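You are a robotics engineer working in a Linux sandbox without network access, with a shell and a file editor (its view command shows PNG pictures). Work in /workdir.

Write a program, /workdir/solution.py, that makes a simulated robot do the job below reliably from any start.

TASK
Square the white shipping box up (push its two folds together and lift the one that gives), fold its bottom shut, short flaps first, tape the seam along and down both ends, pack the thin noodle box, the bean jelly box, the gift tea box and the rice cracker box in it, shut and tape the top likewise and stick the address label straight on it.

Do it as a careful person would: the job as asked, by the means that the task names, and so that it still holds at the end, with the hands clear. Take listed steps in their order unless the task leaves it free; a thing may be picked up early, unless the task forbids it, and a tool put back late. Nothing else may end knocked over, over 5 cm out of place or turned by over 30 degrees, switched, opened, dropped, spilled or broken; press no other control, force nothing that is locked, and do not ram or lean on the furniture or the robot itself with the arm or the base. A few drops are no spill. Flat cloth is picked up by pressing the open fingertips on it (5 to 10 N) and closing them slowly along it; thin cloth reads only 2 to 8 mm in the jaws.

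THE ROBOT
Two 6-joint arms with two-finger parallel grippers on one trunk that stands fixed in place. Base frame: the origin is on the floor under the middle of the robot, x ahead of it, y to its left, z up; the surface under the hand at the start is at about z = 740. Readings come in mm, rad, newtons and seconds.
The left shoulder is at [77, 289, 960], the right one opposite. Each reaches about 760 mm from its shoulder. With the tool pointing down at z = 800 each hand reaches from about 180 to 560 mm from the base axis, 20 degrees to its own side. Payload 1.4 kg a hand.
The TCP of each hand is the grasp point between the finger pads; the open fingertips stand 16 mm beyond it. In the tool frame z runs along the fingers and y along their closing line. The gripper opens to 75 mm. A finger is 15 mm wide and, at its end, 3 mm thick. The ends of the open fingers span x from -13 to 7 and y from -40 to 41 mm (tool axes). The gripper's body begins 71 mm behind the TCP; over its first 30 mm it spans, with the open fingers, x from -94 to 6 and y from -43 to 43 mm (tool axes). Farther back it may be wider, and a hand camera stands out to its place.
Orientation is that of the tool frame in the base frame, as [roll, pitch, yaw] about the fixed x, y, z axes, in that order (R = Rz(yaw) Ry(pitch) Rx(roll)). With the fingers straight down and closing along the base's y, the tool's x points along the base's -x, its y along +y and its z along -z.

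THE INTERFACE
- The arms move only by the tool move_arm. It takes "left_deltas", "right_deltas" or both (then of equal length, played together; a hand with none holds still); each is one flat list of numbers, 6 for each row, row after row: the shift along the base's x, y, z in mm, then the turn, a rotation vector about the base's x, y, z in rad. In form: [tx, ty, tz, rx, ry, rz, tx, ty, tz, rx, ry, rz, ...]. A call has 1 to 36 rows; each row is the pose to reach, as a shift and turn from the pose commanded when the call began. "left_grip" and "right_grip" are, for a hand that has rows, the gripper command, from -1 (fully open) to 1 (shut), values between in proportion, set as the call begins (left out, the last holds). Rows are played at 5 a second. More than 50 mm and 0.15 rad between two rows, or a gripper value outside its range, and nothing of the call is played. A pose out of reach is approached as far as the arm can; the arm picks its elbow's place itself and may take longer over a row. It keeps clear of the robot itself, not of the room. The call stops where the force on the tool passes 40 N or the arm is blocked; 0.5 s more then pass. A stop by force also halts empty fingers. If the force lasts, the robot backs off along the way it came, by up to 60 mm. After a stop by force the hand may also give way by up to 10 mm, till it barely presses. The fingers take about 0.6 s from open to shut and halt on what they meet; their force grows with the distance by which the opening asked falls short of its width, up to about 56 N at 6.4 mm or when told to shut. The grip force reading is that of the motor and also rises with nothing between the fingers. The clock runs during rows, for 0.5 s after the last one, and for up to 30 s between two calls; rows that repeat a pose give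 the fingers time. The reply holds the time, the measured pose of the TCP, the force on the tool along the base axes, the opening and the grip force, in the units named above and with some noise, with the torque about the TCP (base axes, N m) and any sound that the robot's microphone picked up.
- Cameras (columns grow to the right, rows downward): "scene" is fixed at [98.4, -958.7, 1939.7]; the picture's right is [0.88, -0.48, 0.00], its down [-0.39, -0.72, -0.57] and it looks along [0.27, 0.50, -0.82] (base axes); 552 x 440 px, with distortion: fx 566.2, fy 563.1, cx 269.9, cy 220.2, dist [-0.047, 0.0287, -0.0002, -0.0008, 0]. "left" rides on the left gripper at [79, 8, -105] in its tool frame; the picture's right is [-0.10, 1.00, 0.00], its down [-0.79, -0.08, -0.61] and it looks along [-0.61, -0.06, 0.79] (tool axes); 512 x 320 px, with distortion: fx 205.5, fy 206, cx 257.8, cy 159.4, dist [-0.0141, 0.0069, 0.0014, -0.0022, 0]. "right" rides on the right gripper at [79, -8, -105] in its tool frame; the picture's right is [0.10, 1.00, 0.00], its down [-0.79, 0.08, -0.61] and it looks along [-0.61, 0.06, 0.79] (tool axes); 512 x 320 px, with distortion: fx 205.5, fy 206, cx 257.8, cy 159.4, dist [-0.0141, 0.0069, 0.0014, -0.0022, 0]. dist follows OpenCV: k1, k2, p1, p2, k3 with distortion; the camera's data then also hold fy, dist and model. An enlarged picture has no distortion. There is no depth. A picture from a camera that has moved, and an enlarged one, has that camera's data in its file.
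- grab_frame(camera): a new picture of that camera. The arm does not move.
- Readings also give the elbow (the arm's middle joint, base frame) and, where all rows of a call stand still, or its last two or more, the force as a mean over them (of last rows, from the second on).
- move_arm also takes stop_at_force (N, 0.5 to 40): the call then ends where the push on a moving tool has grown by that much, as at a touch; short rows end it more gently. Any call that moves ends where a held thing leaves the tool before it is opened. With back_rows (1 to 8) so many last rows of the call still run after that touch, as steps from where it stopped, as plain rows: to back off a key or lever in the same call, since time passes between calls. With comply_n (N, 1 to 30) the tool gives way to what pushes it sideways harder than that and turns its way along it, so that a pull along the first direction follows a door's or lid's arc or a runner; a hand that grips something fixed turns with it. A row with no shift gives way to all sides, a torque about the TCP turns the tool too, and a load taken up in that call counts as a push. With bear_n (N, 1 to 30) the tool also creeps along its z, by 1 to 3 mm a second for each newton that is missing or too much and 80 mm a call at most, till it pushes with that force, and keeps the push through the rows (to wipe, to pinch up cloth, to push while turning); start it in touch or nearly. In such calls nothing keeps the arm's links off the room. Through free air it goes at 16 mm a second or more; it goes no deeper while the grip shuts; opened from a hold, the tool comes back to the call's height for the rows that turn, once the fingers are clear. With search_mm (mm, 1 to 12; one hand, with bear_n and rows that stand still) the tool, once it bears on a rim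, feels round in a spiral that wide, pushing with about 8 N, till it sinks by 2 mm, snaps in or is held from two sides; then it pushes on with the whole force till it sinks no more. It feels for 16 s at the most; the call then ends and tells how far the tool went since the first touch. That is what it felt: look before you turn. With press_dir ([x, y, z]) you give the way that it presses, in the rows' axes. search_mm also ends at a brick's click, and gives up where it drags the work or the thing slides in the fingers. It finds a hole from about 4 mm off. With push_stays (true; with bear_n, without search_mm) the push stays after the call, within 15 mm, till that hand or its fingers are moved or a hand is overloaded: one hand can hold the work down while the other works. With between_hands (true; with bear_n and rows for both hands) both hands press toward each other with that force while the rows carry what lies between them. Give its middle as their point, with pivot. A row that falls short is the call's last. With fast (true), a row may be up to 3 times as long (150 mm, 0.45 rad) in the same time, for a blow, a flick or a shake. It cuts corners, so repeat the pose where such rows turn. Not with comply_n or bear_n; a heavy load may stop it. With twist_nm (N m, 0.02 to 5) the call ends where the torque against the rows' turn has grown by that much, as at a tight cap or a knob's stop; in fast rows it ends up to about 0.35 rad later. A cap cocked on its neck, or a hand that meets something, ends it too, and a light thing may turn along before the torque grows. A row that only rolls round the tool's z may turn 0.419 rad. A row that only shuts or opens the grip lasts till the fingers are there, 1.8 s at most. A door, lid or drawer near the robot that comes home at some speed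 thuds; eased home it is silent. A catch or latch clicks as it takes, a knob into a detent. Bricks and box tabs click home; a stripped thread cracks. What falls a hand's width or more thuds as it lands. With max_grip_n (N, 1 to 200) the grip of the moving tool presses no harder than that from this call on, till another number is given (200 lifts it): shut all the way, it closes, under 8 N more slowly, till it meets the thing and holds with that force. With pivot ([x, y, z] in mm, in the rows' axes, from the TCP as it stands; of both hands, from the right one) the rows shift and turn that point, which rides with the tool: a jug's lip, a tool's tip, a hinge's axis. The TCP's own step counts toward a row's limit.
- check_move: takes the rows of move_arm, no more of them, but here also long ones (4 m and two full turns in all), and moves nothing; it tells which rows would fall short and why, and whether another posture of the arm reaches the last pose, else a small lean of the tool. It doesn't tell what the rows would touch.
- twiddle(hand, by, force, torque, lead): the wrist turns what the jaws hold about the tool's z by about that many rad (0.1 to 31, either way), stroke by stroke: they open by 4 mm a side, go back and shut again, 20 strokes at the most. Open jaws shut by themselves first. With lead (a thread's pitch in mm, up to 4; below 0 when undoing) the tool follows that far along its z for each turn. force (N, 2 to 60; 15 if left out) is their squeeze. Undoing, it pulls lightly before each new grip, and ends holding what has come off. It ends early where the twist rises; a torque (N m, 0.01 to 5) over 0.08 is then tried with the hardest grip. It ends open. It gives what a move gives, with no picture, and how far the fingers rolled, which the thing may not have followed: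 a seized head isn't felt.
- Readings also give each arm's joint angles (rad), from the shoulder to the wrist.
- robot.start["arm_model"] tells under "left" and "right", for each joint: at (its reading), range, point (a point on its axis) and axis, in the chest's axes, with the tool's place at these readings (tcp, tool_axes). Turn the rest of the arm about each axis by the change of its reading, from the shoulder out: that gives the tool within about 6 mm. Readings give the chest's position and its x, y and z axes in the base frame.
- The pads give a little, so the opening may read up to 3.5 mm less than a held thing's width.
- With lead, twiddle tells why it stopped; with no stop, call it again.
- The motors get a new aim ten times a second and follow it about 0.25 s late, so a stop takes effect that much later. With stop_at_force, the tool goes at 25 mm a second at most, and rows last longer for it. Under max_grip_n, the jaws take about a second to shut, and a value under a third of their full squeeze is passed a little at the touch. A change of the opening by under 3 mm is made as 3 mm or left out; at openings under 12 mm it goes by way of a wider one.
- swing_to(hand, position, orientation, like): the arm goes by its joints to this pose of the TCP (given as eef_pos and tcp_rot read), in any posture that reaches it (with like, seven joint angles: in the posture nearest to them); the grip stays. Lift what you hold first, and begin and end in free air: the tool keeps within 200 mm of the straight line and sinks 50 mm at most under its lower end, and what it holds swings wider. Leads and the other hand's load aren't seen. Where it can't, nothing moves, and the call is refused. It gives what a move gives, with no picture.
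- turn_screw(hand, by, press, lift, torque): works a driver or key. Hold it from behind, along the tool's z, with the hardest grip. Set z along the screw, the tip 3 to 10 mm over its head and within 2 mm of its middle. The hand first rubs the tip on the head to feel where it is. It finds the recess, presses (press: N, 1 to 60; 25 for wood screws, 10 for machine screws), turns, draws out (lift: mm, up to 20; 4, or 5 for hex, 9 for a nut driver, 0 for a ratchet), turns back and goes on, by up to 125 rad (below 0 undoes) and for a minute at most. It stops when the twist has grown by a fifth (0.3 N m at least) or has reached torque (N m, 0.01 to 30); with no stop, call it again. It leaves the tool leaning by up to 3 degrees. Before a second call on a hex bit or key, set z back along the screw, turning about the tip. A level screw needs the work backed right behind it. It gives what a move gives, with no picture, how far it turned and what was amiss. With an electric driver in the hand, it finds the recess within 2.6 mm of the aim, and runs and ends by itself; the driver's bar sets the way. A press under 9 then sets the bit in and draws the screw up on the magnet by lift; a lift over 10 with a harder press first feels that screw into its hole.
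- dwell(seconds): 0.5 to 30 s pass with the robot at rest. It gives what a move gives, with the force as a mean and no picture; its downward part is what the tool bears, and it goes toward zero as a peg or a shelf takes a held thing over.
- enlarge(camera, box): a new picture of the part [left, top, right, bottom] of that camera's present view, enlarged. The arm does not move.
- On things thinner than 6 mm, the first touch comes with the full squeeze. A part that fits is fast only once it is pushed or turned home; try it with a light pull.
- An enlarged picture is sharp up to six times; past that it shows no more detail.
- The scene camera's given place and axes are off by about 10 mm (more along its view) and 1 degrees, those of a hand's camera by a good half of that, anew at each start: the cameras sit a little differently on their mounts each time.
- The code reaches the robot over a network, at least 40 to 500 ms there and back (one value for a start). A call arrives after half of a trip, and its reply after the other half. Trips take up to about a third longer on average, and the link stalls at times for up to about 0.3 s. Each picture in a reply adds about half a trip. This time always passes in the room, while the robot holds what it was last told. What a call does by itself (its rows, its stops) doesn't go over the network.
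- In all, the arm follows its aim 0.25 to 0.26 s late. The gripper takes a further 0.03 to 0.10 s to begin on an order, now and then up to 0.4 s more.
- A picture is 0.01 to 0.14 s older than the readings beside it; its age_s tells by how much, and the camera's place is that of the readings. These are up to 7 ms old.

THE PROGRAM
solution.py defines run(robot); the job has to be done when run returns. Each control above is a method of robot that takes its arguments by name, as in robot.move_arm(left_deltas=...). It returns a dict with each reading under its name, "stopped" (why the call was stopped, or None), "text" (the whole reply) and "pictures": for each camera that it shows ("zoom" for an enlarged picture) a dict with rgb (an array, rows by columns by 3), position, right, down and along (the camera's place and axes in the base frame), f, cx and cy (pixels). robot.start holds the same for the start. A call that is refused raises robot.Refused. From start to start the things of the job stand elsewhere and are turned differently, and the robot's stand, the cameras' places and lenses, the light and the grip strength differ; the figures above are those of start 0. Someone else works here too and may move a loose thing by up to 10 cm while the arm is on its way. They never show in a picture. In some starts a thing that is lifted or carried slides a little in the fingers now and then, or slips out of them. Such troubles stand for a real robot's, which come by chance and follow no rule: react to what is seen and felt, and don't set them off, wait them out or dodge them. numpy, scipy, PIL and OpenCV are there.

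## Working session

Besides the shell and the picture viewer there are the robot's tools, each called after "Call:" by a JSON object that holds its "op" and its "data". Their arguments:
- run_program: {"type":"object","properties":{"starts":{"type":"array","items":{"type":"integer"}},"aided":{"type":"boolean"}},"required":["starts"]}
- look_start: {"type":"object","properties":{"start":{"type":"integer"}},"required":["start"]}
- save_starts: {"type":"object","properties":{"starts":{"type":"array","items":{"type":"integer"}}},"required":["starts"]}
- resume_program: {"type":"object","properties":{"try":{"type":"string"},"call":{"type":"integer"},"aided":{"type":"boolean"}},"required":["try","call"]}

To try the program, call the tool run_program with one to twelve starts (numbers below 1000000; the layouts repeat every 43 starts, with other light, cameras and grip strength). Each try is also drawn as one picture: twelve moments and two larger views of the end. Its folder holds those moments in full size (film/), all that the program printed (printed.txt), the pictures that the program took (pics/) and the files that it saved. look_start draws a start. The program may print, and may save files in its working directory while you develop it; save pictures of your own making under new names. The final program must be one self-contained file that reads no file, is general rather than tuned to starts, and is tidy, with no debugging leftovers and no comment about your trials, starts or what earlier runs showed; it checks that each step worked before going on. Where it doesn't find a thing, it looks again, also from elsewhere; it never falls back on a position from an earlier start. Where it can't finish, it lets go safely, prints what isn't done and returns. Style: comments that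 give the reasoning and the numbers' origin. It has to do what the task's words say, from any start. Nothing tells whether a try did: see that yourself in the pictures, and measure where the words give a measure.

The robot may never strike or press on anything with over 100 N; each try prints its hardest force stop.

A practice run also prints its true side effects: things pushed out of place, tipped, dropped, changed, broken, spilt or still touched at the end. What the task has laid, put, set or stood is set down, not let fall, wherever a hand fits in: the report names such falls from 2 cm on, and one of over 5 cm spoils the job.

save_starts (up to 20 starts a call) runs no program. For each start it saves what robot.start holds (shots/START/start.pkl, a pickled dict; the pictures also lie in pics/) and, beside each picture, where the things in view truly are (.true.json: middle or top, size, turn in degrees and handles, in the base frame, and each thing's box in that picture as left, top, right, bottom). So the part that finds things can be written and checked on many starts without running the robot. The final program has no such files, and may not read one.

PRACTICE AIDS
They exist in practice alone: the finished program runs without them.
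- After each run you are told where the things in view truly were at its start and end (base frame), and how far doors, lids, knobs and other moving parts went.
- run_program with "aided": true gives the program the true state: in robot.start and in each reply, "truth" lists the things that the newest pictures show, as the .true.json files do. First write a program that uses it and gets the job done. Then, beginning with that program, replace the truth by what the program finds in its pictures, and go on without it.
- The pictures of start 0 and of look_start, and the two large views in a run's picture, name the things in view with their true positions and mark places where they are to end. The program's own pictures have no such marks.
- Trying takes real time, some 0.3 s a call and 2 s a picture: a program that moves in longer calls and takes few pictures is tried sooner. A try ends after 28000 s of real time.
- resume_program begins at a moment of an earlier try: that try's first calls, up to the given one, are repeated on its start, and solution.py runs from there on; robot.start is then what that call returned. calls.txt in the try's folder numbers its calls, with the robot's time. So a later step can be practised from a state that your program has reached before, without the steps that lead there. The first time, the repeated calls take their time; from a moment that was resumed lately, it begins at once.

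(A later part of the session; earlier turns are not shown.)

```bash
cd /workdir && cat src/survey.py && cat dev2.py && cat lg.sh pick.py
```

```text
from vision import *

# ---------------------------------------------------------------- the job

# Joint angles (degrees) at which a hand is out of the other's way and its camera shows the working place.
WATCH = {'left': (-15, -20, 95, 70, 70, -45), 'right': (-55, 10, 85, 70, 45, -100)}
# Postures, all 120 mm or more over the table, that turn every joint widely and between them show the whole table.
TOUR = {'left': [(-65, 5, 115, 45, 40, -100), (10, 25, 145, -60, 55, -80), (10, 10, 115, -10, 45, -85), (5, -20, 150, 10, 90, -45),
                 (40, 0, 125, 40, 130, -100), (25, 20, 95, 55, 120, -70), (10, 50, 25, 70, 85, -60), (10, 50, 60, 70, 50, -20),
                 (10, 5, 135, 15, 35, 70), (10, 15, 120, 70, 70, 15), (-50, 30, 105, 75, 55, -35), (5, 20, 110, 75, 40, -95)],
        'right': [(-35, 15, 160, -65, 70, -70), (-35, 0, 160, -50, 55, -70), (-15, 45, 80, 40, 145, -90), (-15, 15, 100, 60, 130, -95),
                  (50, 20, 120, 70, 110, -15), (55, 35, 100, 35, 145, -100), (50, -5, 150, -10, 135, 90), (30, 35, 75, 75, 105, 90),
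                  (-50, 20, 130, 75, 45, 65), (-30, 30, 100, 65, 50, 95), (-20, 15, 130, 65, 35, -55), (-45, 45, 70, 60, 35, -95)]}

# Further postures from which to look for a thing that the hands at rest do not see.
ASIDE = {'left': [(10, -15, 85, 65, 100, -50), (10, 25, 60, 70, 70, -20)], 'right': [(-25, -10, 75, 65, 80, -85), (-45, 30, 50, 70, 100, 0)]}


class Block:
    """Something box-shaped on the table. u is its long axis, v = z x u."""

    def __init__(self, pose, size, floor=0.0):
        self.pose, self.c, self.yaw, self.size = vec(*pose[:3]), vec(pose[0], pose[1], TABLE + floor), pose[2], vec(*size)
        self.u, self.v = turn(Z, self.yaw).T[:2]

    def at(self, along, across=0.0, up=0.0):
        """A point measured from the middle of the top."""
        return self.c + along * self.u + across * self.v + (self.size[2] + up) * Z

    def distance(self, points):
        d = np.abs((points - self.c) @ np.c_[self.u, self.v, Z]) - self.size * [0.5, 0.5, 1]
        return np.linalg.norm(np.maximum(d, 0), axis=-1) + np.minimum(d.max(-1), 0)

    def outline(self):
        s = np.linspace(-0.5, 0.5, 11)
        rim = np.array([(a, b) for a in s for b in s if max(abs(a), abs(b)) == 0.5]) * self.size[:2]
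        return self.c + rim @ np.array([self.u, self.v])


class Survey(Robot):
    def __init__(self, robot):
        super().__init__(robot)
        self.box = None
        self.held = {}                  # for a hand that carries something: its name, and how to put it back
        self.slant = None               # while the left hand holds the label: the angle of the fingers to it
        self.lost = None                # what has slipped out of a hand and is still to be found
        self.fallen = set()             # what has slipped out at any time, and so may lie otherwise than at the start

    def look(self, *hands):
        views = []
        for h in hands or HANDS:
            picture = self.call('grab_frame', camera=h)['pictures'][h]
            views.append(View(picture, h, self.arm, {k: self.joints(k) for k in HANDS}, {k: self.gap(k) for k in HANDS}))
        return views

    def rest(self, *hands):
        hands = hands or HANDS
        self.swing(**{h: np.radians(WATCH[h]) for h in hands}, hold=1, grip={h: 1 for h in hands})

    def tour(self):
        views = []
        for h in HANDS:
            for posture in TOUR[h]:
                self.swing(**{h: np.radians(posture)}, hold=2)
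                views += self.look(h)
            self.rest(h)
        return views

    def survey(self):
        """Calibrates the arms on the flat carton and finds everything on the table."""
        self.rest()
        for _ in range(3):                      # again if the carton was moved meanwhile
            views = self.look()
            wide = lambda view: search(FLAT, [view], grid((420, -180), 260, 14), range(-135, -44, 6), slack=9)
            first = max((best_match(FLAT, [view], wide(view), **UNCALIBRATED) for view in views), key=lambda m: m.score)
            views += self.tour()
            pose, agreed = calibrate(self.arm, views, first.pose[:3])
            if all(sum(view.hand == h for view in agreed) >= 8 for h in HANDS):
                break
        else:
            raise Trouble('the flat carton is not to be seen')
        self.take_stock(pose, views)

    def take_stock(self, flat, views):
        self.flat = flat
        self.edge = table_edge(views, flat)
        self.gun = self.home = self.find_gun(views)
        self.label = self.find_label(views)
        self.goods = {name: self.find_item(name, views) for name in GOODS}

    def find(self, what, finder, views, good=0.5):
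        """The match that finder(views) gives; where it is not sure, the hands look from elsewhere."""
        for more in (self.look, self.look_aside, None):
            match = finder(views)
            self.note('   find', what, match and (match.pose[:4], match.hits, int(match.seen), round(match.score)))  #dev
            if match and match.hits >= 20 and match.share >= good:
                return match
            if more:
                self.rest()
                views = more()
        raise Trouble(f'{what} is not to be seen')

    def look_aside(self):
        views = self.look()
        for h in HANDS:
            for posture in ASIDE[h]:
                self.swing(**{h: np.radians(posture)}, hold=2)
                views += self.look(h)
            self.rest(h)
        return views

    def find_flat(self, views):
        return self.find('the flat carton', lambda views: around(FLAT, views, self.flat, 0.75), views, 0.65).pose[:3]

    def find_gun(self, views, near=None):
        yaws, left = (range(0, 360, 8), self.station[1] + 150) if 'gun' in self.fallen else (range(-60, 91, 8), -330)
        anywhere = lambda views: locate(GUN, views, 40, yaws, reach=125, allowed=lambda p: p[1] < left)
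        return self.find('the tape gun', lambda views: (near is not None and nearby(GUN, views, near, 0.55)) or anywhere(views), views).pose[:3]

    def find_label(self, views, near=None):
        anywhere = lambda views: locate(LABEL, views, 75, range(-60, 61, 8), RED, 70, lambda p: p[0] > 380 and -250 < p[1] < 330)
        return self.find('the label', lambda views: (near is not None and nearby(LABEL, views, near, 0.55)) or anywhere(views), views).pose[:3]

    def match_item(self, name, views, near=None):
        shapes = [Item(name, on_side) for on_side in {False, name in self.fallen}]
        outside = lambda p: p[0] > self.edge and p[1] > -330 and (not self.box or self.box.distance(vec(p[0], p[1], TABLE)) > 0)
        matches = [] if near is None else [nearby(shape, views, near, 0.55) for shape in shapes]
        if not any(matches):
            matches = [locate(shape, views, shape.size[2] / 2, range(0, 180, 12), allowed=outside) for shape in shapes]
        return max(filter(None, matches), key=lambda match: match.score, default=None)

    def find_item(self, name, views, near=None):
        match = self.find('the ' + name, lambda views: self.match_item(name, views, near), views)
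        return Block(match.pose, match.shape.size)

    def check_goods(self, views):
        """Follows the goods that these views show. Returns whether someone has moved one."""
        before = dict(self.goods)
        for name, item in before.items():
            match = self.match_item(name, views, item.pose)
            if match and match.hits >= 20 and match.share >= 0.55:
                self.goods[name] = Block(match.pose, match.shape.size)
        moved = [(name, item.pose, self.goods[name].pose) for name, item in before.items() if np.linalg.norm(self.goods[name].c - item.c) > 6]  #dev
        if moved: self.note('   MOVED', moved)  #dev
        return any(np.linalg.norm(self.goods[name].c - item.c) > 10 for name, item in before.items())

    def find_box(self, *states):
        """Finds the carton, and returns which of these states it is in."""
        def finder(views):
            near = [nearby(state, views, self.box.pose, 0.42, state.shears) for state in states]
            if not any(near) or max(match.score for match in near if match) < 35:
                near = [around(state, views, self.box.pose, 0.42, state.shears) for state in states]
            return max(filter(None, near), key=lambda match: match.score)

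        self.note('box', truth=True)  #dev
        match = self.find('the carton', finder, self.look(), 0.38)
        self.box, self.shear = Block(match.pose, match.shape.size), match.pose[3]
        return match.shape
"""development wrapper for the src modules"""
import sys; sys.path.insert(0,'/workdir/src')
from steps3 import *
import glob, pickle, os, time, traceback
np.set_printoptions(precision=1,suppress=True,linewidth=220)
_log=[None]
def log(*a):
    if _log[0] is None: _log[0]=open('log.txt','a')
    print(*a,file=_log[0],flush=True)
def dev(Base):
  class Dev(Base):
    def __init__(s,robot,state=None):
        if state is None: s.calls=0; s.truth={}; Base.__init__(s,robot); s.see(robot.start); s.scene=robot.start['pictures']['scene']
        else:
            s.__dict__.update(box=None,slant=None,label_laid=False,held={},lost=None,fallen=set(),stacks={1:7.,-1:7.}); s.__dict__.update(pickle.load(open(state,'rb'))); s.robot=robot
        s.shots=0
    def see(s,r):
        s.fresh=set()
        for t in r.get('truth') or []: k=t['name'].replace('white shipping ',''); s.truth[k]=t; s.fresh.add(k)
    def call(s,name,**a):
        r=Base.call(s,name,**a); s.calls+=1; s.see(r)
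        for l in r['text'].split('\n'):
            if l.startswith('heard'): log('   ~',l,'call',s.calls)
        if name=='move_arm':
            with open('moves.txt','a') as f:
                w=[x for x in traceback.extract_stack() if '/src/steps' in x.filename or 'survey' in x.filename][-1:]
                print(s.calls,s.now['clock'],*[f'{x.name}:{x.lineno}' for x in w],*[f"{h[0]} tip={s.tip(h)} d={s.read_pose(h)[0]-s.told[h][0]-a[h+'_deltas'][-6:-3]} F={s.force(h)} g={s.gap(h)}" for h in HANDS if h+'_deltas' in a],r['stopped'] or '',file=f)
        if name in ('grab_frame','enlarge'):
            pic=dict(r['pictures']['zoom' if name=='enlarge' else a['camera']]); pic['cam']=a['camera']
            pic['tag']='>'.join(f.name for f in traceback.extract_stack()[:-1] if '/src/' in f.filename and f.name not in ('look','<listcomp>'))[-40:]
            pic['state']={k:v for k,v in s.now.items() if k not in ('pictures','arm_model')}; pic['truth']=dict(s.truth); pic['fresh']=s.fresh; pic['error']={h:s.arm[h].error for h in HANDS}; pic['load']={h:s.arm[h].load for h in HANDS}; pic['call']=s.calls
            pickle.dump(pic,open(f'shot{s.shots:03d}.pkl','wb')); s.shots+=1
        return r
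    trace=()
    def move(s,*a,**k):
        Base.move(s,*a,**k)
        w=traceback.extract_stack()[-2]
        if w.name in s.trace: s.note(f'{w.name}:{w.lineno}',*[f"{h[0]} {s.tip(h)} e={s.pose(h)[0]-s.goal(h)[0]}" for h in HANDS if h in k],truth=True)
    def failed(s,e):
        log('FAILED',repr(e)[:260],' '.join(f'{f.name}:{f.lineno}' for f in traceback.extract_tb(e.__traceback__) if '/src/' in f.filename))
        s.note('end',truth=True); s.shot(); s.fails=getattr(s,'fails',0)+1
        if s.fails>s.patience: raise SystemError('enough')
    patience=6
    def save(s,name):
        pickle.dump({k:v for k,v in s.__dict__.items() if k!='robot'},open(name+'.ck','wb')); log('## checkpoint',name,'call',s.calls,'t',s.now['clock'])
    def note(s,*a,truth=False,look=False,zoom=None):
        log(f"[{s.calls} {s.now['clock']:.0f}s]",*[round(x,2) if isinstance(x,float) else x for x in a])
        if look: s.look(look)
        if truth:
            s.zoom(zoom if zoom is not None else vec(*getattr(s,'station',(400,-250))[:2],820),520); s.angles(); s.tell(a[0])
    def tell(s,tag):
        T=s.truth; g=lambda k:(np.int32(T[k].get('centre',T[k].get('top'))).tolist(),int(T[k]['yaw']),T[k].get('tilt')) if k in s.fresh else None
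        if 'gun' in tag:
            log('      true gun',g('blue tape gun'),'expected',s.pose('right')[0]+s.pose('right')[1]@TAPING.in_tool(29*Z) if s.arm['right'].load[0] else '','gap',s.gap('right'))
        if tag=='packed': log('      true',[g(k) for k in GOODS])
        if tag in('band','label off'): log('      true label',g('address label'))
        if tag in('box','flat','pinch','top'):
            P=lambda k:vec(*T[k]['centre']); F=s.fresh
            if {'box left wall','box right wall'}<=F: log('      true box',(P('box left wall')+P('box right wall'))/2,round(heading(P('box right wall')-P('box left wall')),1))
    def rep(s,tag='',hs=HANDS):
        for h in ([hs] if isinstance(hs,str) else hs):
            p,R=s.pose(h); g,G=s.goal(h)
            log(f"{tag} t={s.now['clock']} {h[0]} tip={s.tip(h)} e={p-g} er={np.degrees(logm(R@G.T))} F={s.force(h)} g={s.gap(h)}")
    def shot(s,cam='scene'): s.call('grab_frame',camera=cam)
    def zoom(s,p,size=300):
        c=s.scene; d=np.array(p)-c['position']; z=d@c['along']; u=c['cx']+c['f']*(d@c['right'])/z; v=c['cy']+c['f']*(d@c['down'])/z; k=size/2*c['f']/z
        s.call('enlarge',camera='scene',box=[int(x) for x in (max(0,u-k*1.25),max(0,v-k),min(552,u+k*1.25),min(440,v+k))])
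    def angles(s,tag=''):
        log('   ang',tag,' '.join(f"{k.replace('box ','').replace(' flap','').replace(' bottom','B').replace(' top','T').replace(' wall','W')}={t['now']:.0f}" for k,t in sorted(s.truth.items()) if 'now' in t and k in s.fresh),
            *[(k,t.get('centre',t.get('top')),t['yaw'],t.get('tilt')) for k,t in s.truth.items() if k in s.fresh and k=='box'])
  return Dev
def auto(robot,last=99,trace=(),first=None):
    """goes on from whichever checkpoint s<k> has the present clock"""
    if robot.start['clock']<1: return go(robot,None,0,last,trace)
    for f in sorted(glob.glob('/workdir/runs/*/s*.ck'),reverse=True):
        n=pickle.load(open(f,'rb'))['now']
        if abs(n['clock']-robot.start['clock'])<3 and all(np.abs(np.subtract(n[h+'_joint angles'],robot.start[h+'_joint angles'])).max()<0.006 for h in HANDS) and abs(n['chest position'][0]-robot.start['chest position'][0])<0.5:
            log('from',f); return go(robot,f[len('/workdir/runs/'):-3],first if first is not None else int(os.path.basename(f)[1:-3])+1,last,trace)
    log('no checkpoint')
def go(robot,ck=None,first=0,last=99,trace=()):
    """runs the steps first..last; ck = checkpoint file of an earlier try"""
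    b=dev(Job)(robot,ck and f'/workdir/runs/{ck}.ck'); b.trace=trace
    for k,(name,step) in enumerate(b.steps()):
        if first<=k<=last:
            log('==',k,name)
            try: ok=b.attempt(name,step)
            except Exception as e: log('CRASH',repr(e)[:200],' '.join(f'{f.name}:{f.lineno}' for f in traceback.extract_tb(e.__traceback__) if '/src/' in f.filename)); ok=False
            if not ok: log('GAVE UP'); return b
            b.save(f's{k}')
    log('DONE'); return b
< truncated lines 249-250 >
... """the checkpoint of that run whose clock is the present one"""
    for f in glob.glob(f'/workdir/runs/{run}/*.ck'):
        if abs(pickle.load(open(f,'rb'))['now']['clock']-robot.start['clock'])<3: return f[len('/workdir/runs/'):-3]
#!/bin/bash
# lg.sh RUN 'regex' : matching log lines of all starts of a run
cd /workdir/runs; for d in $1*; do echo "--- $d"; grep -aE "$2" $d/log.txt | sed -e 's/np.int64//g; s/array//g; s/  */ /g' | cut -c1-${C:-170} | tail -${N:-60}; done
"""pick.py RUN s:regex[:max] ... -> v/a.png of the shots whose 'cam tag' matches"""
import glob,pickle,cv2,re,sys,os,numpy as np
ims=[]; W=int(os.environ.get('W',400)); K=int(os.environ.get('K',4)); H=W*4//5
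for a in sys.argv[2:]:
    s,rx,*n=a.split(':'); P=[pickle.load(open(f,'rb')) for f in sorted(glob.glob(f'/workdir/runs/{sys.argv[1]}_start{s}/shot*.pkl'))]
    P=[p for p in P if re.search(rx,f"{p['cam']} {p['tag']} {p['call']}")]
    if n: P=P[:int(n[0])] if int(n[0])>0 else P[int(n[0]):]
    for p in P:
        h=min(H,W*p['rgb'].shape[0]//p['rgb'].shape[1]); im=np.zeros((H,W,3),np.uint8); im[:h]=cv2.resize(p['rgb'],(W,h),interpolation=cv2.INTER_AREA)[...,::-1]
        cv2.putText(im,f"{s} {p['call']} {p['tag'][-22:]}",(3,14),0,0.5,(0,255,255),1); ims.append(im)
while len(ims)%K: ims.append(ims[0]*0)
cv2.imwrite('/workdir/v/a.png',np.vstack([np.hstack(ims[i:i+K]) for i in range(0,len(ims),K)]))
```

```bash
cd /workdir && W=512 K=3 python3 pick.py 076 '6:left.*fold_short:-2' '15:left.*fold_short:-1' '17:left.*fold_short:-2' '19:left.*fold_short:-1'; grep -a -A3 -E "^\[.*(bridge|bent)" runs/076_start6/log.txt | cut -c1-200 | sed -n 1,60p
```

```text
[142 344s] bridge 4.5 [-15.4   8.  -22.7]
[146 351s] long flap -1 2.7 [-0.3  1.8 -0. ]
[147 354s] bent [-1.5  0.6  0. ]
[156 376s] long flap 1 2.7 [-0.1  1.  -0.9]
[157 379s] bent [2.  1.7 0.9]
## checkpoint s5 call 162 t 392.2
== 6 taping the bottom
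[162 392s] box
--
[670 1459s] bridge 4.5 [-16.7  10.4 -21.8]
[674 1466s] long flap -1 2.7 [0.1 2.4 0.7]
[675 1469s] bent [ 0.4  0.8 20.8]
[681 1485s] box
   ang  backT=-1 backW=90 frontT=-2 leftB=90 leftT=51 leftW=90 rightT=62 ('box', [317.0, -245.0, 792.0], 90.0, 90)
[684 1485s]    find the carton (array([ 407.6, -244.6,  -90.9,    0. ]), 82, 152, 33)
[693 1512s] bridge 4.5 [-16.7  11.1 -21.4]
[697 1519s] long flap -1 2.7 [-0.5  2.6 -0.9]
[698 1522s] bent [ 1.6  0.5 20.5]
[704 1538s] box
   ang  backT=-1 backW=90 frontT=-1 leftB=90 leftT=54 leftW=90 rightT=62 ('box', [322.0, -248.0, 792.0], 89.0, 90)
[707 1538s]    find the carton (array([ 412.4, -248.3,  -91.3,    0. ]), 82, 152, 32)
--
[722 1588s] bridge 4.5 [-17.5   9.7 -21.4]
[726 1595s] long flap -1 2.7 [-0.5  2.7 -0.2]
[727 1598s] bent [-0.7 -0.1 18. ]
[733 1614s] box
   ang  backT=-1 backW=90 frontT=-1 leftB=90 leftT=56 leftW=90 rightT=62 ('box', [321.0, -243.0, 792.0], 90.0, 90)
[736 1614s]    find the carton (array([ 411.1, -242.7,  -90.6,    0. ]), 80, 152, 31)
[745 1641s] bridge 4.5 [-18.4  11.1 -21.7]
[749 1648s] long flap -1 2.7 [0.4 3.2 1.9]
[750 1651s] bent [ 0.4  0.  18.9]
[756 1667s] box
   ang  backT=-1 backW=90 frontT=-1 leftB=90 leftT=57 leftW=90 rightT=62 ('box', [328.0, -247.0, 792.0], 90.0, 90)
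[759 1667s]    find the carton (array([ 417.7, -247. ,  -90.7,    0. ]), 83, 152, 33)
--
[774 1716s] bridge 4.5 [-17.4  10.9 -21.5]
[778 1724s] long flap -1 2.7 [-0.5  1.9  0.5]
[779 1726s] bent [-0.9  0.2 18.6]
FAILED Trouble('the long flaps do not fold over the short ones') attempt:343 <lambda>:333 fold_flaps:145
[785 1743s] end
   ang  backT=-1 backW=90 frontT=-1 leftB=90 leftT=57 leftW=90 ('box', [322.0, -240.0, 792.0], 90.0, 90)
--
[800 1773s] bridge 4.5 [-18.7  10.9 -21.3]
[804 1781s] long flap -1 2.7 [-0.3  2.9  0.3]
[805 1784s] bent [ 0.8  1.7 19.4]
[811 1800s] box
   ang  backT=-1 backW=90 frontT=-1 leftB=90 leftT=57 leftW=90 rightT=62 ('box', [327.0, -243.0, 792.0], 89.0, 90)
[814 1800s]    find the carton (array([ 417.2, -243.7,  -91.1,    0. ]), 84, 152, 31)
--
[829 1850s] bridge 4.5 [-16.3  11.3 -21.2]
[833 1857s] long flap -1 2.7 [-0.2  2.5  0.6]
[834 1860s] bent [-2.1 -0.7 16.6]
[840 1876s] box
   ang  backT=-1 backW=90 frontT=-2 leftB=90 leftT=58 leftW=90 rightT=62 ('box', [322.0, -241.0, 792.0], 90.0, 90)
[843 1876s]    find the carton (array([ 411.8, -240.7,  -90.9,    0. ]), 82, 152, 31)
[852 1903s] bridge 4.5 [-16.7  10.5 -21.7]
[856 1910s] long flap -1 2.7 [0.1 2.9 0. ]
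[857 1913s] bent [ 0.1  0.3 18.4]
[863 1930s] box
   ang  backT=-1 backW=90 frontT=-2 leftB=90 leftT=57 leftW=90 rightT=62 ('box', [327.0, -244.0, 792.0], 89.0, 90)
```

View /workdir/v/a.png

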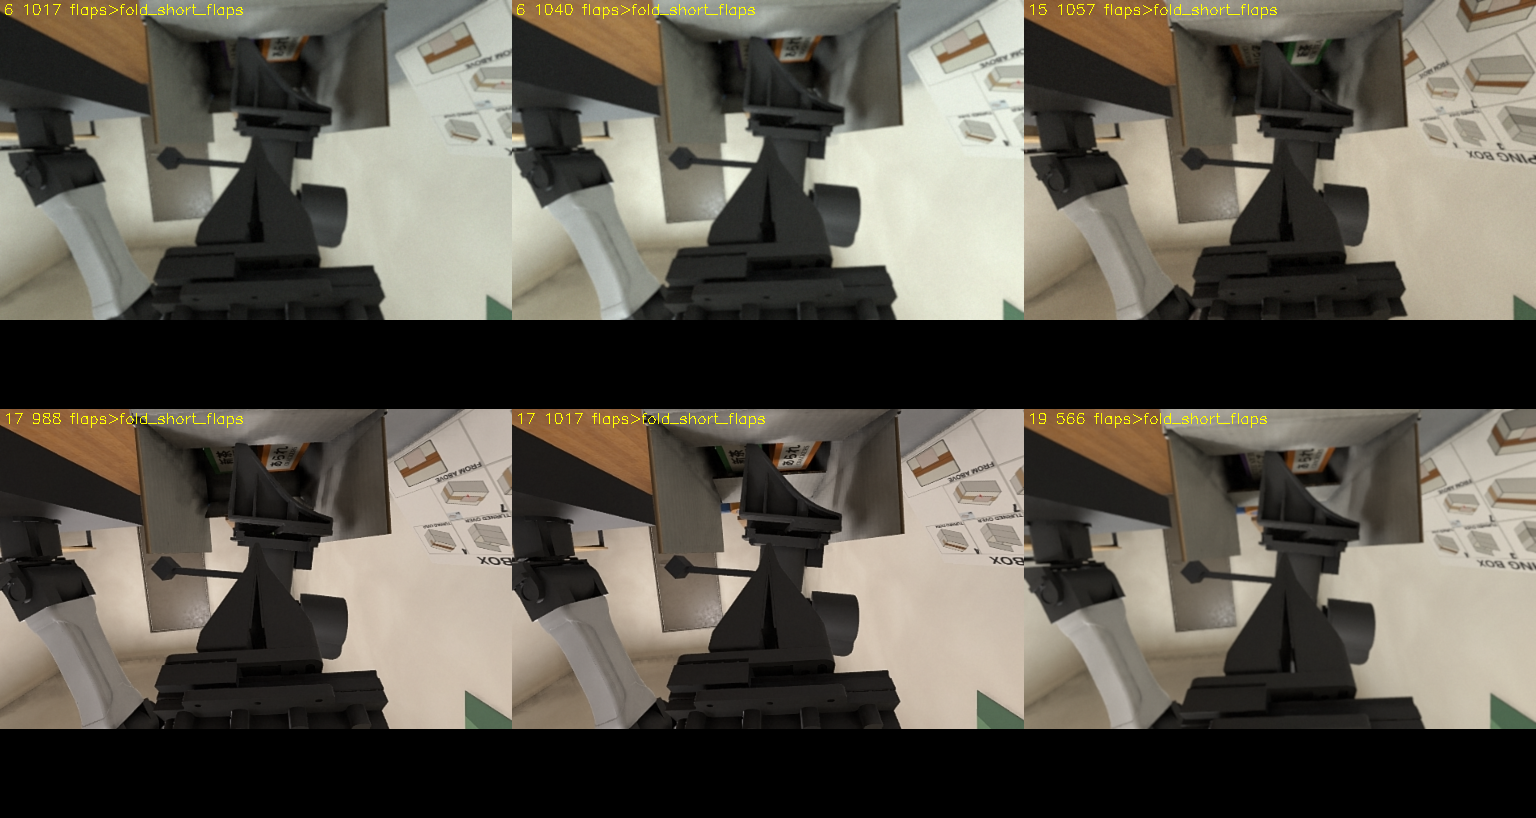

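```bash
cd /workdir && ls runs/076_start19 | grep -v shot | head -40; ls runs/076_start19/film; grep -a -A14 "== 13" runs/076_start19/log.txt | cut -c1-200; grep -a smooth runs/076_start19/moves.txt | cut -c1-160; ./lg.sh 076 'bent' | awk '{printf "%s ", $0} /---/{print ""}' | sed 's/\[[0-9]* [0-9]*s\] bent//g' | cut -c1-400
```

```text
calls.txt
film
film.png
log.txt
moves.txt
pics
printed.txt
s0.ck
s1.ck
s10.ck
s11.ck
s12.ck
s13.ck
s14.ck
s2.ck
s3.ck
s4.ck
s5.ck
s6.ck
s7.ck
s8.ck
s9.ck
solution.py
strip105_591.ck
strip105_636.ck
strip105_662.ck
strip105_705.ck
strip189_176.ck
strip189_216.ck
strip189_241.ck
strip189_277.ck
00_0s.png
01_39s.png
02_91s.png
03_158s.png
04_233s.png
05_327s.png
06_521s.png
07_725s.png
08_896s.png
09_1049s.png
10_1298s.png
11_1453s.png
== 13 smoothing it down
[751 1408s] box
   ang  backT=90 frontB=90 frontT=90 leftT=90 leftW=90 rightB=90 rightT=90 rightW=90 ('box', [399.0, -322.0, 792.0], 176.0, 90)
      true box [ 405.5 -235.5  792. ] 175.5
[754 1408s]    find the carton (array([ 402. , -234.5,   -3.8,    0. ]), 167, 256, 81)
[756 1408s]    find the label on the carton (array([ 409.6, -195.4,   -4.4,    0. ]), 91, 92, 59)
[756 1408s] band [ 409.6 -195.4   -4.4] [ 402.  -234.5   -3.8] 39.51
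   ang  backT=90 frontB=90 frontT=90 leftT=90 leftW=90 rightB=90 rightT=90 rightW=90 ('box', [399.0, -322.0, 792.0], 176.0, 90)
      true label ([413, -194, 846], -95, 0)
## checkpoint s13 call 764 t 1430.9
== 14 putting the tape gun back
[764 1431s] shift gun [ 312.6 -690.1    6. ] [ 485.7 -633.    28.7] [ 0.5  0.  -0.9] -0.87 0
[766 1433s]    find the tape gun (array([ 314.3, -690.3,    5.7,    0. ]), 34, 38, 23)
[780 1450s]    find the tape gun (array([ 484.4, -634.9,   28. ,    0. ]), 27, 41, 15)
[780 1450s] gun lies [ 484.4 -634.9   28. ]
758 1412.6 smooth_label:307 r tip=[ 459.2 -198.3  905.3] d=[-0.8  1.3  0.4] F=[-8.8 -3.4 -2.2] g=0.0 
759 1414.0 smooth_label:309 r tip=[ 458.9 -198.8  861.7] d=[-0.7  0.8  2. ] F=[ 0.3 -0.1  0.5] g=48.6 
760 1419.3 smooth_label:310 r tip=[ 358.8 -193.5  866. ] d=[-0.5 -1.4 -3.2] F=[ 0.3 -0.6 -1.3] g=48.6 
761 1421.2 smooth_label:309 r tip=[ 458.  -198.4  860.8] d=[-0.8  1.1  1.2] F=[-2.8  0.  -1.3] g=16.5 
762 1426.4 smooth_label:310 r tip=[ 359.1 -192.8  867.5] d=[-0.9 -0.8 -2.3] F=[ 3.6 -0.1 -1.4] g=16.5 
763 1427.6 smooth_label:311 r tip=[ 388.7 -192.3  924.7] d=[-0.9  1.4  0.2] F=[-5.9 -0.4 -2.3] g=16.5 
--- 076_start13 
 [0.5 0.7 1.6]  [0.4 2. 2.7]  [1.3 0.7 2.5]  [ 0.2 -0.9 1.4] --- 076_start15 
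 [-1.5 1.2 0.8]  [0.3 1.1 2.6]  [ 0.6 -0.9 24. ]  [ 1.1 0.4 23.2]  [ 0. -0.4 23.5]  [-0.7 -0.2 21.2]  [-1.6 -1. 22.2]  [-0.5 -0.4 24.3]  [-1.2 0.1 21.8]  [ 0.2 0.3 22.2]  [-2.7 -0.5 22. ]  [ 0.1 0.3 22.5]  [-0.7 0.5 20.5]  [-0.9 0.1 21.3]  [-1.5 -0.9 20.3]  [-2.4 -0.9 19.5]  [-1.3 0.1 21. ]  [-0.5 1.3 20.8]  [-1.5 0.8 20.9]  [-0.8 0.7 22.1]  [-0.8 1.6 21.4]  [-1.7 0.7 21.1] --- 076_start17 
 [-1.5 0.9 0.1]  [1. 1. 2.2]  [ 1.8 -1.4 29.2]  [ 1.4 -1.9 23.8]  [ 1.7 -1.2 21.4]  [ 2.8 -0.6 21. ]  [ 2.5 -1.9 20.3]  [ 2. -0.5 19.9]  [ 0.2 -1.6 18.8]  [ 0.4 -0.7 19.7]  [-0.5 -2. 20.4]  [ 1.3 -0.5 18.8]  [ 0.8 -0.3 20.2]  [ 1.1 -0.9 17.7]  [ 0.1 -0.4 19.1]  [ 0.8 -0.8 18.6]  [ 0.8 -0.3 18.4]  [ 0.1 -0.7 19. ]  [ 0.6 -0.8 18.9]  [ 1. -1.3 18.2]  [-0.1 2. 3.3]  [5.5 5.7 7.4] --- 076_start19 
 [-0.2 2.3 -0.4]  [-1.1 2.2 4.1]  [-0.8 2.1 0.8]  [0. 0.4 2.3] --- 076_start2 
 [-1.5 1.1 -0.1]  [0.4 1.9 3.6]  [-0.2 -1.1 23.7]  [ 0.8 -0.8 20. ]  [-0.7 1.2 2.5]  [-0.4 0. 3.8] --- 076_start5 
 [ 0.4 -0. 0.5]  [-0.3 1. 1.6]  [-0.1 2.2 0.9]  [1.3 1.4 2.8] --- 076_start6 
 [-1.5 0.6 0. ]  [2. 1.7 0.9]  [ 0.4 0.8 20.8]  [ 1.6 0.5 20.5]  [-0.7 -0.1 18. ]  [ 0.4 0. 18.9]  [-0.9 0.2 18.6]  [ 0.8 1.7 19.4]  [-2.1 -0.7 16.6]  [ 0.1 0.3 18.4]  [-1.2 0. 18. ]  [ 1. -0. 17.1]  [ 0.2 1.2 18.1]  [ 0.7 0.5 17.5]  [-1.6 -0.7 19.2]  [-1.7 0.7 16.5]  [ 0.3 0.5 18. ] --- 076_start8 
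```

```bash
cd /workdir && python3 -c "
import cv2,numpy as np
a=cv2.imread('runs/076_start19/film.png'); print(a.shape); cv2.imwrite('v/a.png',a[a.shape[0]//2:])"; grep -a -A200 "== 11" runs/076_start2/log.txt | grep -av "brown\|ang " | sed -e 's/array//g; s/  */ /g' | cut -c1-190 | head -70
```

```text
(1000, 1280, 3)
== 11 taping the top
[615 1038s] box
[618 1038s] find the carton (([ 411.8, -241.7, -91.6, 0. ]), 128, 256, 33)
[620 1038s] strip False False False False
## checkpoint strip105_621 call 621 t 1038.2
[627 1060s] pressed 0.82 -3.46
[629 1067s] find the tape gun (([ 312. , -692.7, 5.3, 0. ]), 37, 49, 22)
[637 1082s] gun up
 true gun ([414, -538, 919], 89, 90) expected [ 402.5 -539.1 921.2] gap 21.8
 ~ heard: rip, rip, rip call 642
 ~ heard: rip, rip call 643
 ~ heard: rip, rip, rip call 646
 ~ heard: snap call 648
[656 1135s] box
[659 1135s] find the carton (([ 411.7, -240.3, -91.5, 0. ]), 167, 256, 74)
[661 1135s] strip True True False False
## checkpoint strip105_662 call 662 t 1135.3
[662 1135s] box
[665 1135s] find the carton (([ 411.7, -240.4, 88.4, 0. ]), 163, 256, 71)
[668 1155s] box
[671 1155s] find the carton (([ 404.5, -240.6, 50. , 0. ]), 146, 246, 67)
[675 1174s] box
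[678 1174s] find the carton (([ 400.4, -237.9, -31.2, 0. ]), 130, 209, 56)
[682 1193s] box
[685 1193s] find the carton (([ 402.9, -232.6, -96.1, 0. ]), 158, 256, 67)
[687 1193s] strip False False True True
## checkpoint strip105_688 call 688 t 1192.7
[692 1207s] find the tape gun (([ 313.7, -692.5, 5.4, 0. ]), 37, 49, 22)
FAILED Trouble('stopped in row 5 (right hand): the held thing left the tool; the commanded pose is now the measured one') attempt:343 <lambda>:334 tape:288 fetch_gun:192 move:340 play:291
[699 1217s] end
[718 1247s] find the tape gun (([ 298.3, -688.9, 9.2, 0. ]), 49, 82, 24)
[718 1247s] box
[721 1247s] find the carton (([ 402. , -232.4, -96.1, 0. ]), 109, 182, 50)
[724 1273s] box
[727 1273s] find the carton (([ 404.2, -201.9, -94.7, 0. ]), 111, 180, 52)
[730 1289s] box
[733 1289s] find the carton (([ 404.9, -175.5, -93.7, 0. ]), 109, 174, 50)
[736 1310s] box
[739 1310s] find the carton (([ 405.4, -151.6, -93.2, 0. ]), 108, 172, 47)
[742 1332s] box
[745 1332s] find the carton (([ 402.6, -127.1, -92. , 0. ]), 106, 168, 45)
[748 1354s] box
[751 1354s] find the carton (([ 398.7, -100.8, -90.7, 0. ]), 109, 155, 52)
[754 1376s] box
[757 1376s] find the carton (([398.6, -77.2, -90.2, 0. ]), 108, 151, 52)
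[760 1398s] box
[763 1398s] find the carton (([398.7, -53.3, -90.5, 0. ]), 97, 149, 45)
FAILED Trouble('the carton does not turn as it should') attempt:343 <lambda>:334 tape:280 spin:258
[767 1422s] end
[772 1427s] box
[775 1427s] find the carton (([399.4, -30.5, -90. , 0. ]), 101, 147, 51)
[779 1451s] box
[782 1451s] find the carton (([399.4, -5.2, -90.3, 0. ]), 103, 146, 50)
[786 1475s] box
[789 1475s] find the carton (([ 290. , -144.8, -88.1, 0. ]), 3, 24, -4)
[792 1482s] find the carton (([ 298.8, -144.2, -102.8, 0. ]), 5, 26, -5)
[805 1505s] find the carton (([ 267.5, -135.4, -101.5, 0. ]), 6, 35, -6)
FAILED Trouble('the carton is not to be seen') attempt:343 <lambda>:334 tape:280 spin:253 find_box:156 find:101
[805 1505s] end
[810 1524s] box
[813 1524s] find the carton (([ 268.1, -138. , -102.8, 0. ]), 4, 20, -2)
[816 1531s] find the carton (([ 309.7, -151.5, -83.7, 0. ]), 5, 29, -4)
[829 1554s] find the carton (([ 230., -265., -100., 0.]), 0, 17, -5)
FAILED Trouble('the carton is not to be seen') attempt:343 <lambda>:334 tape:280 spin:253 find_box:156 find:101
[829 1554s] end
GAVE UP
```

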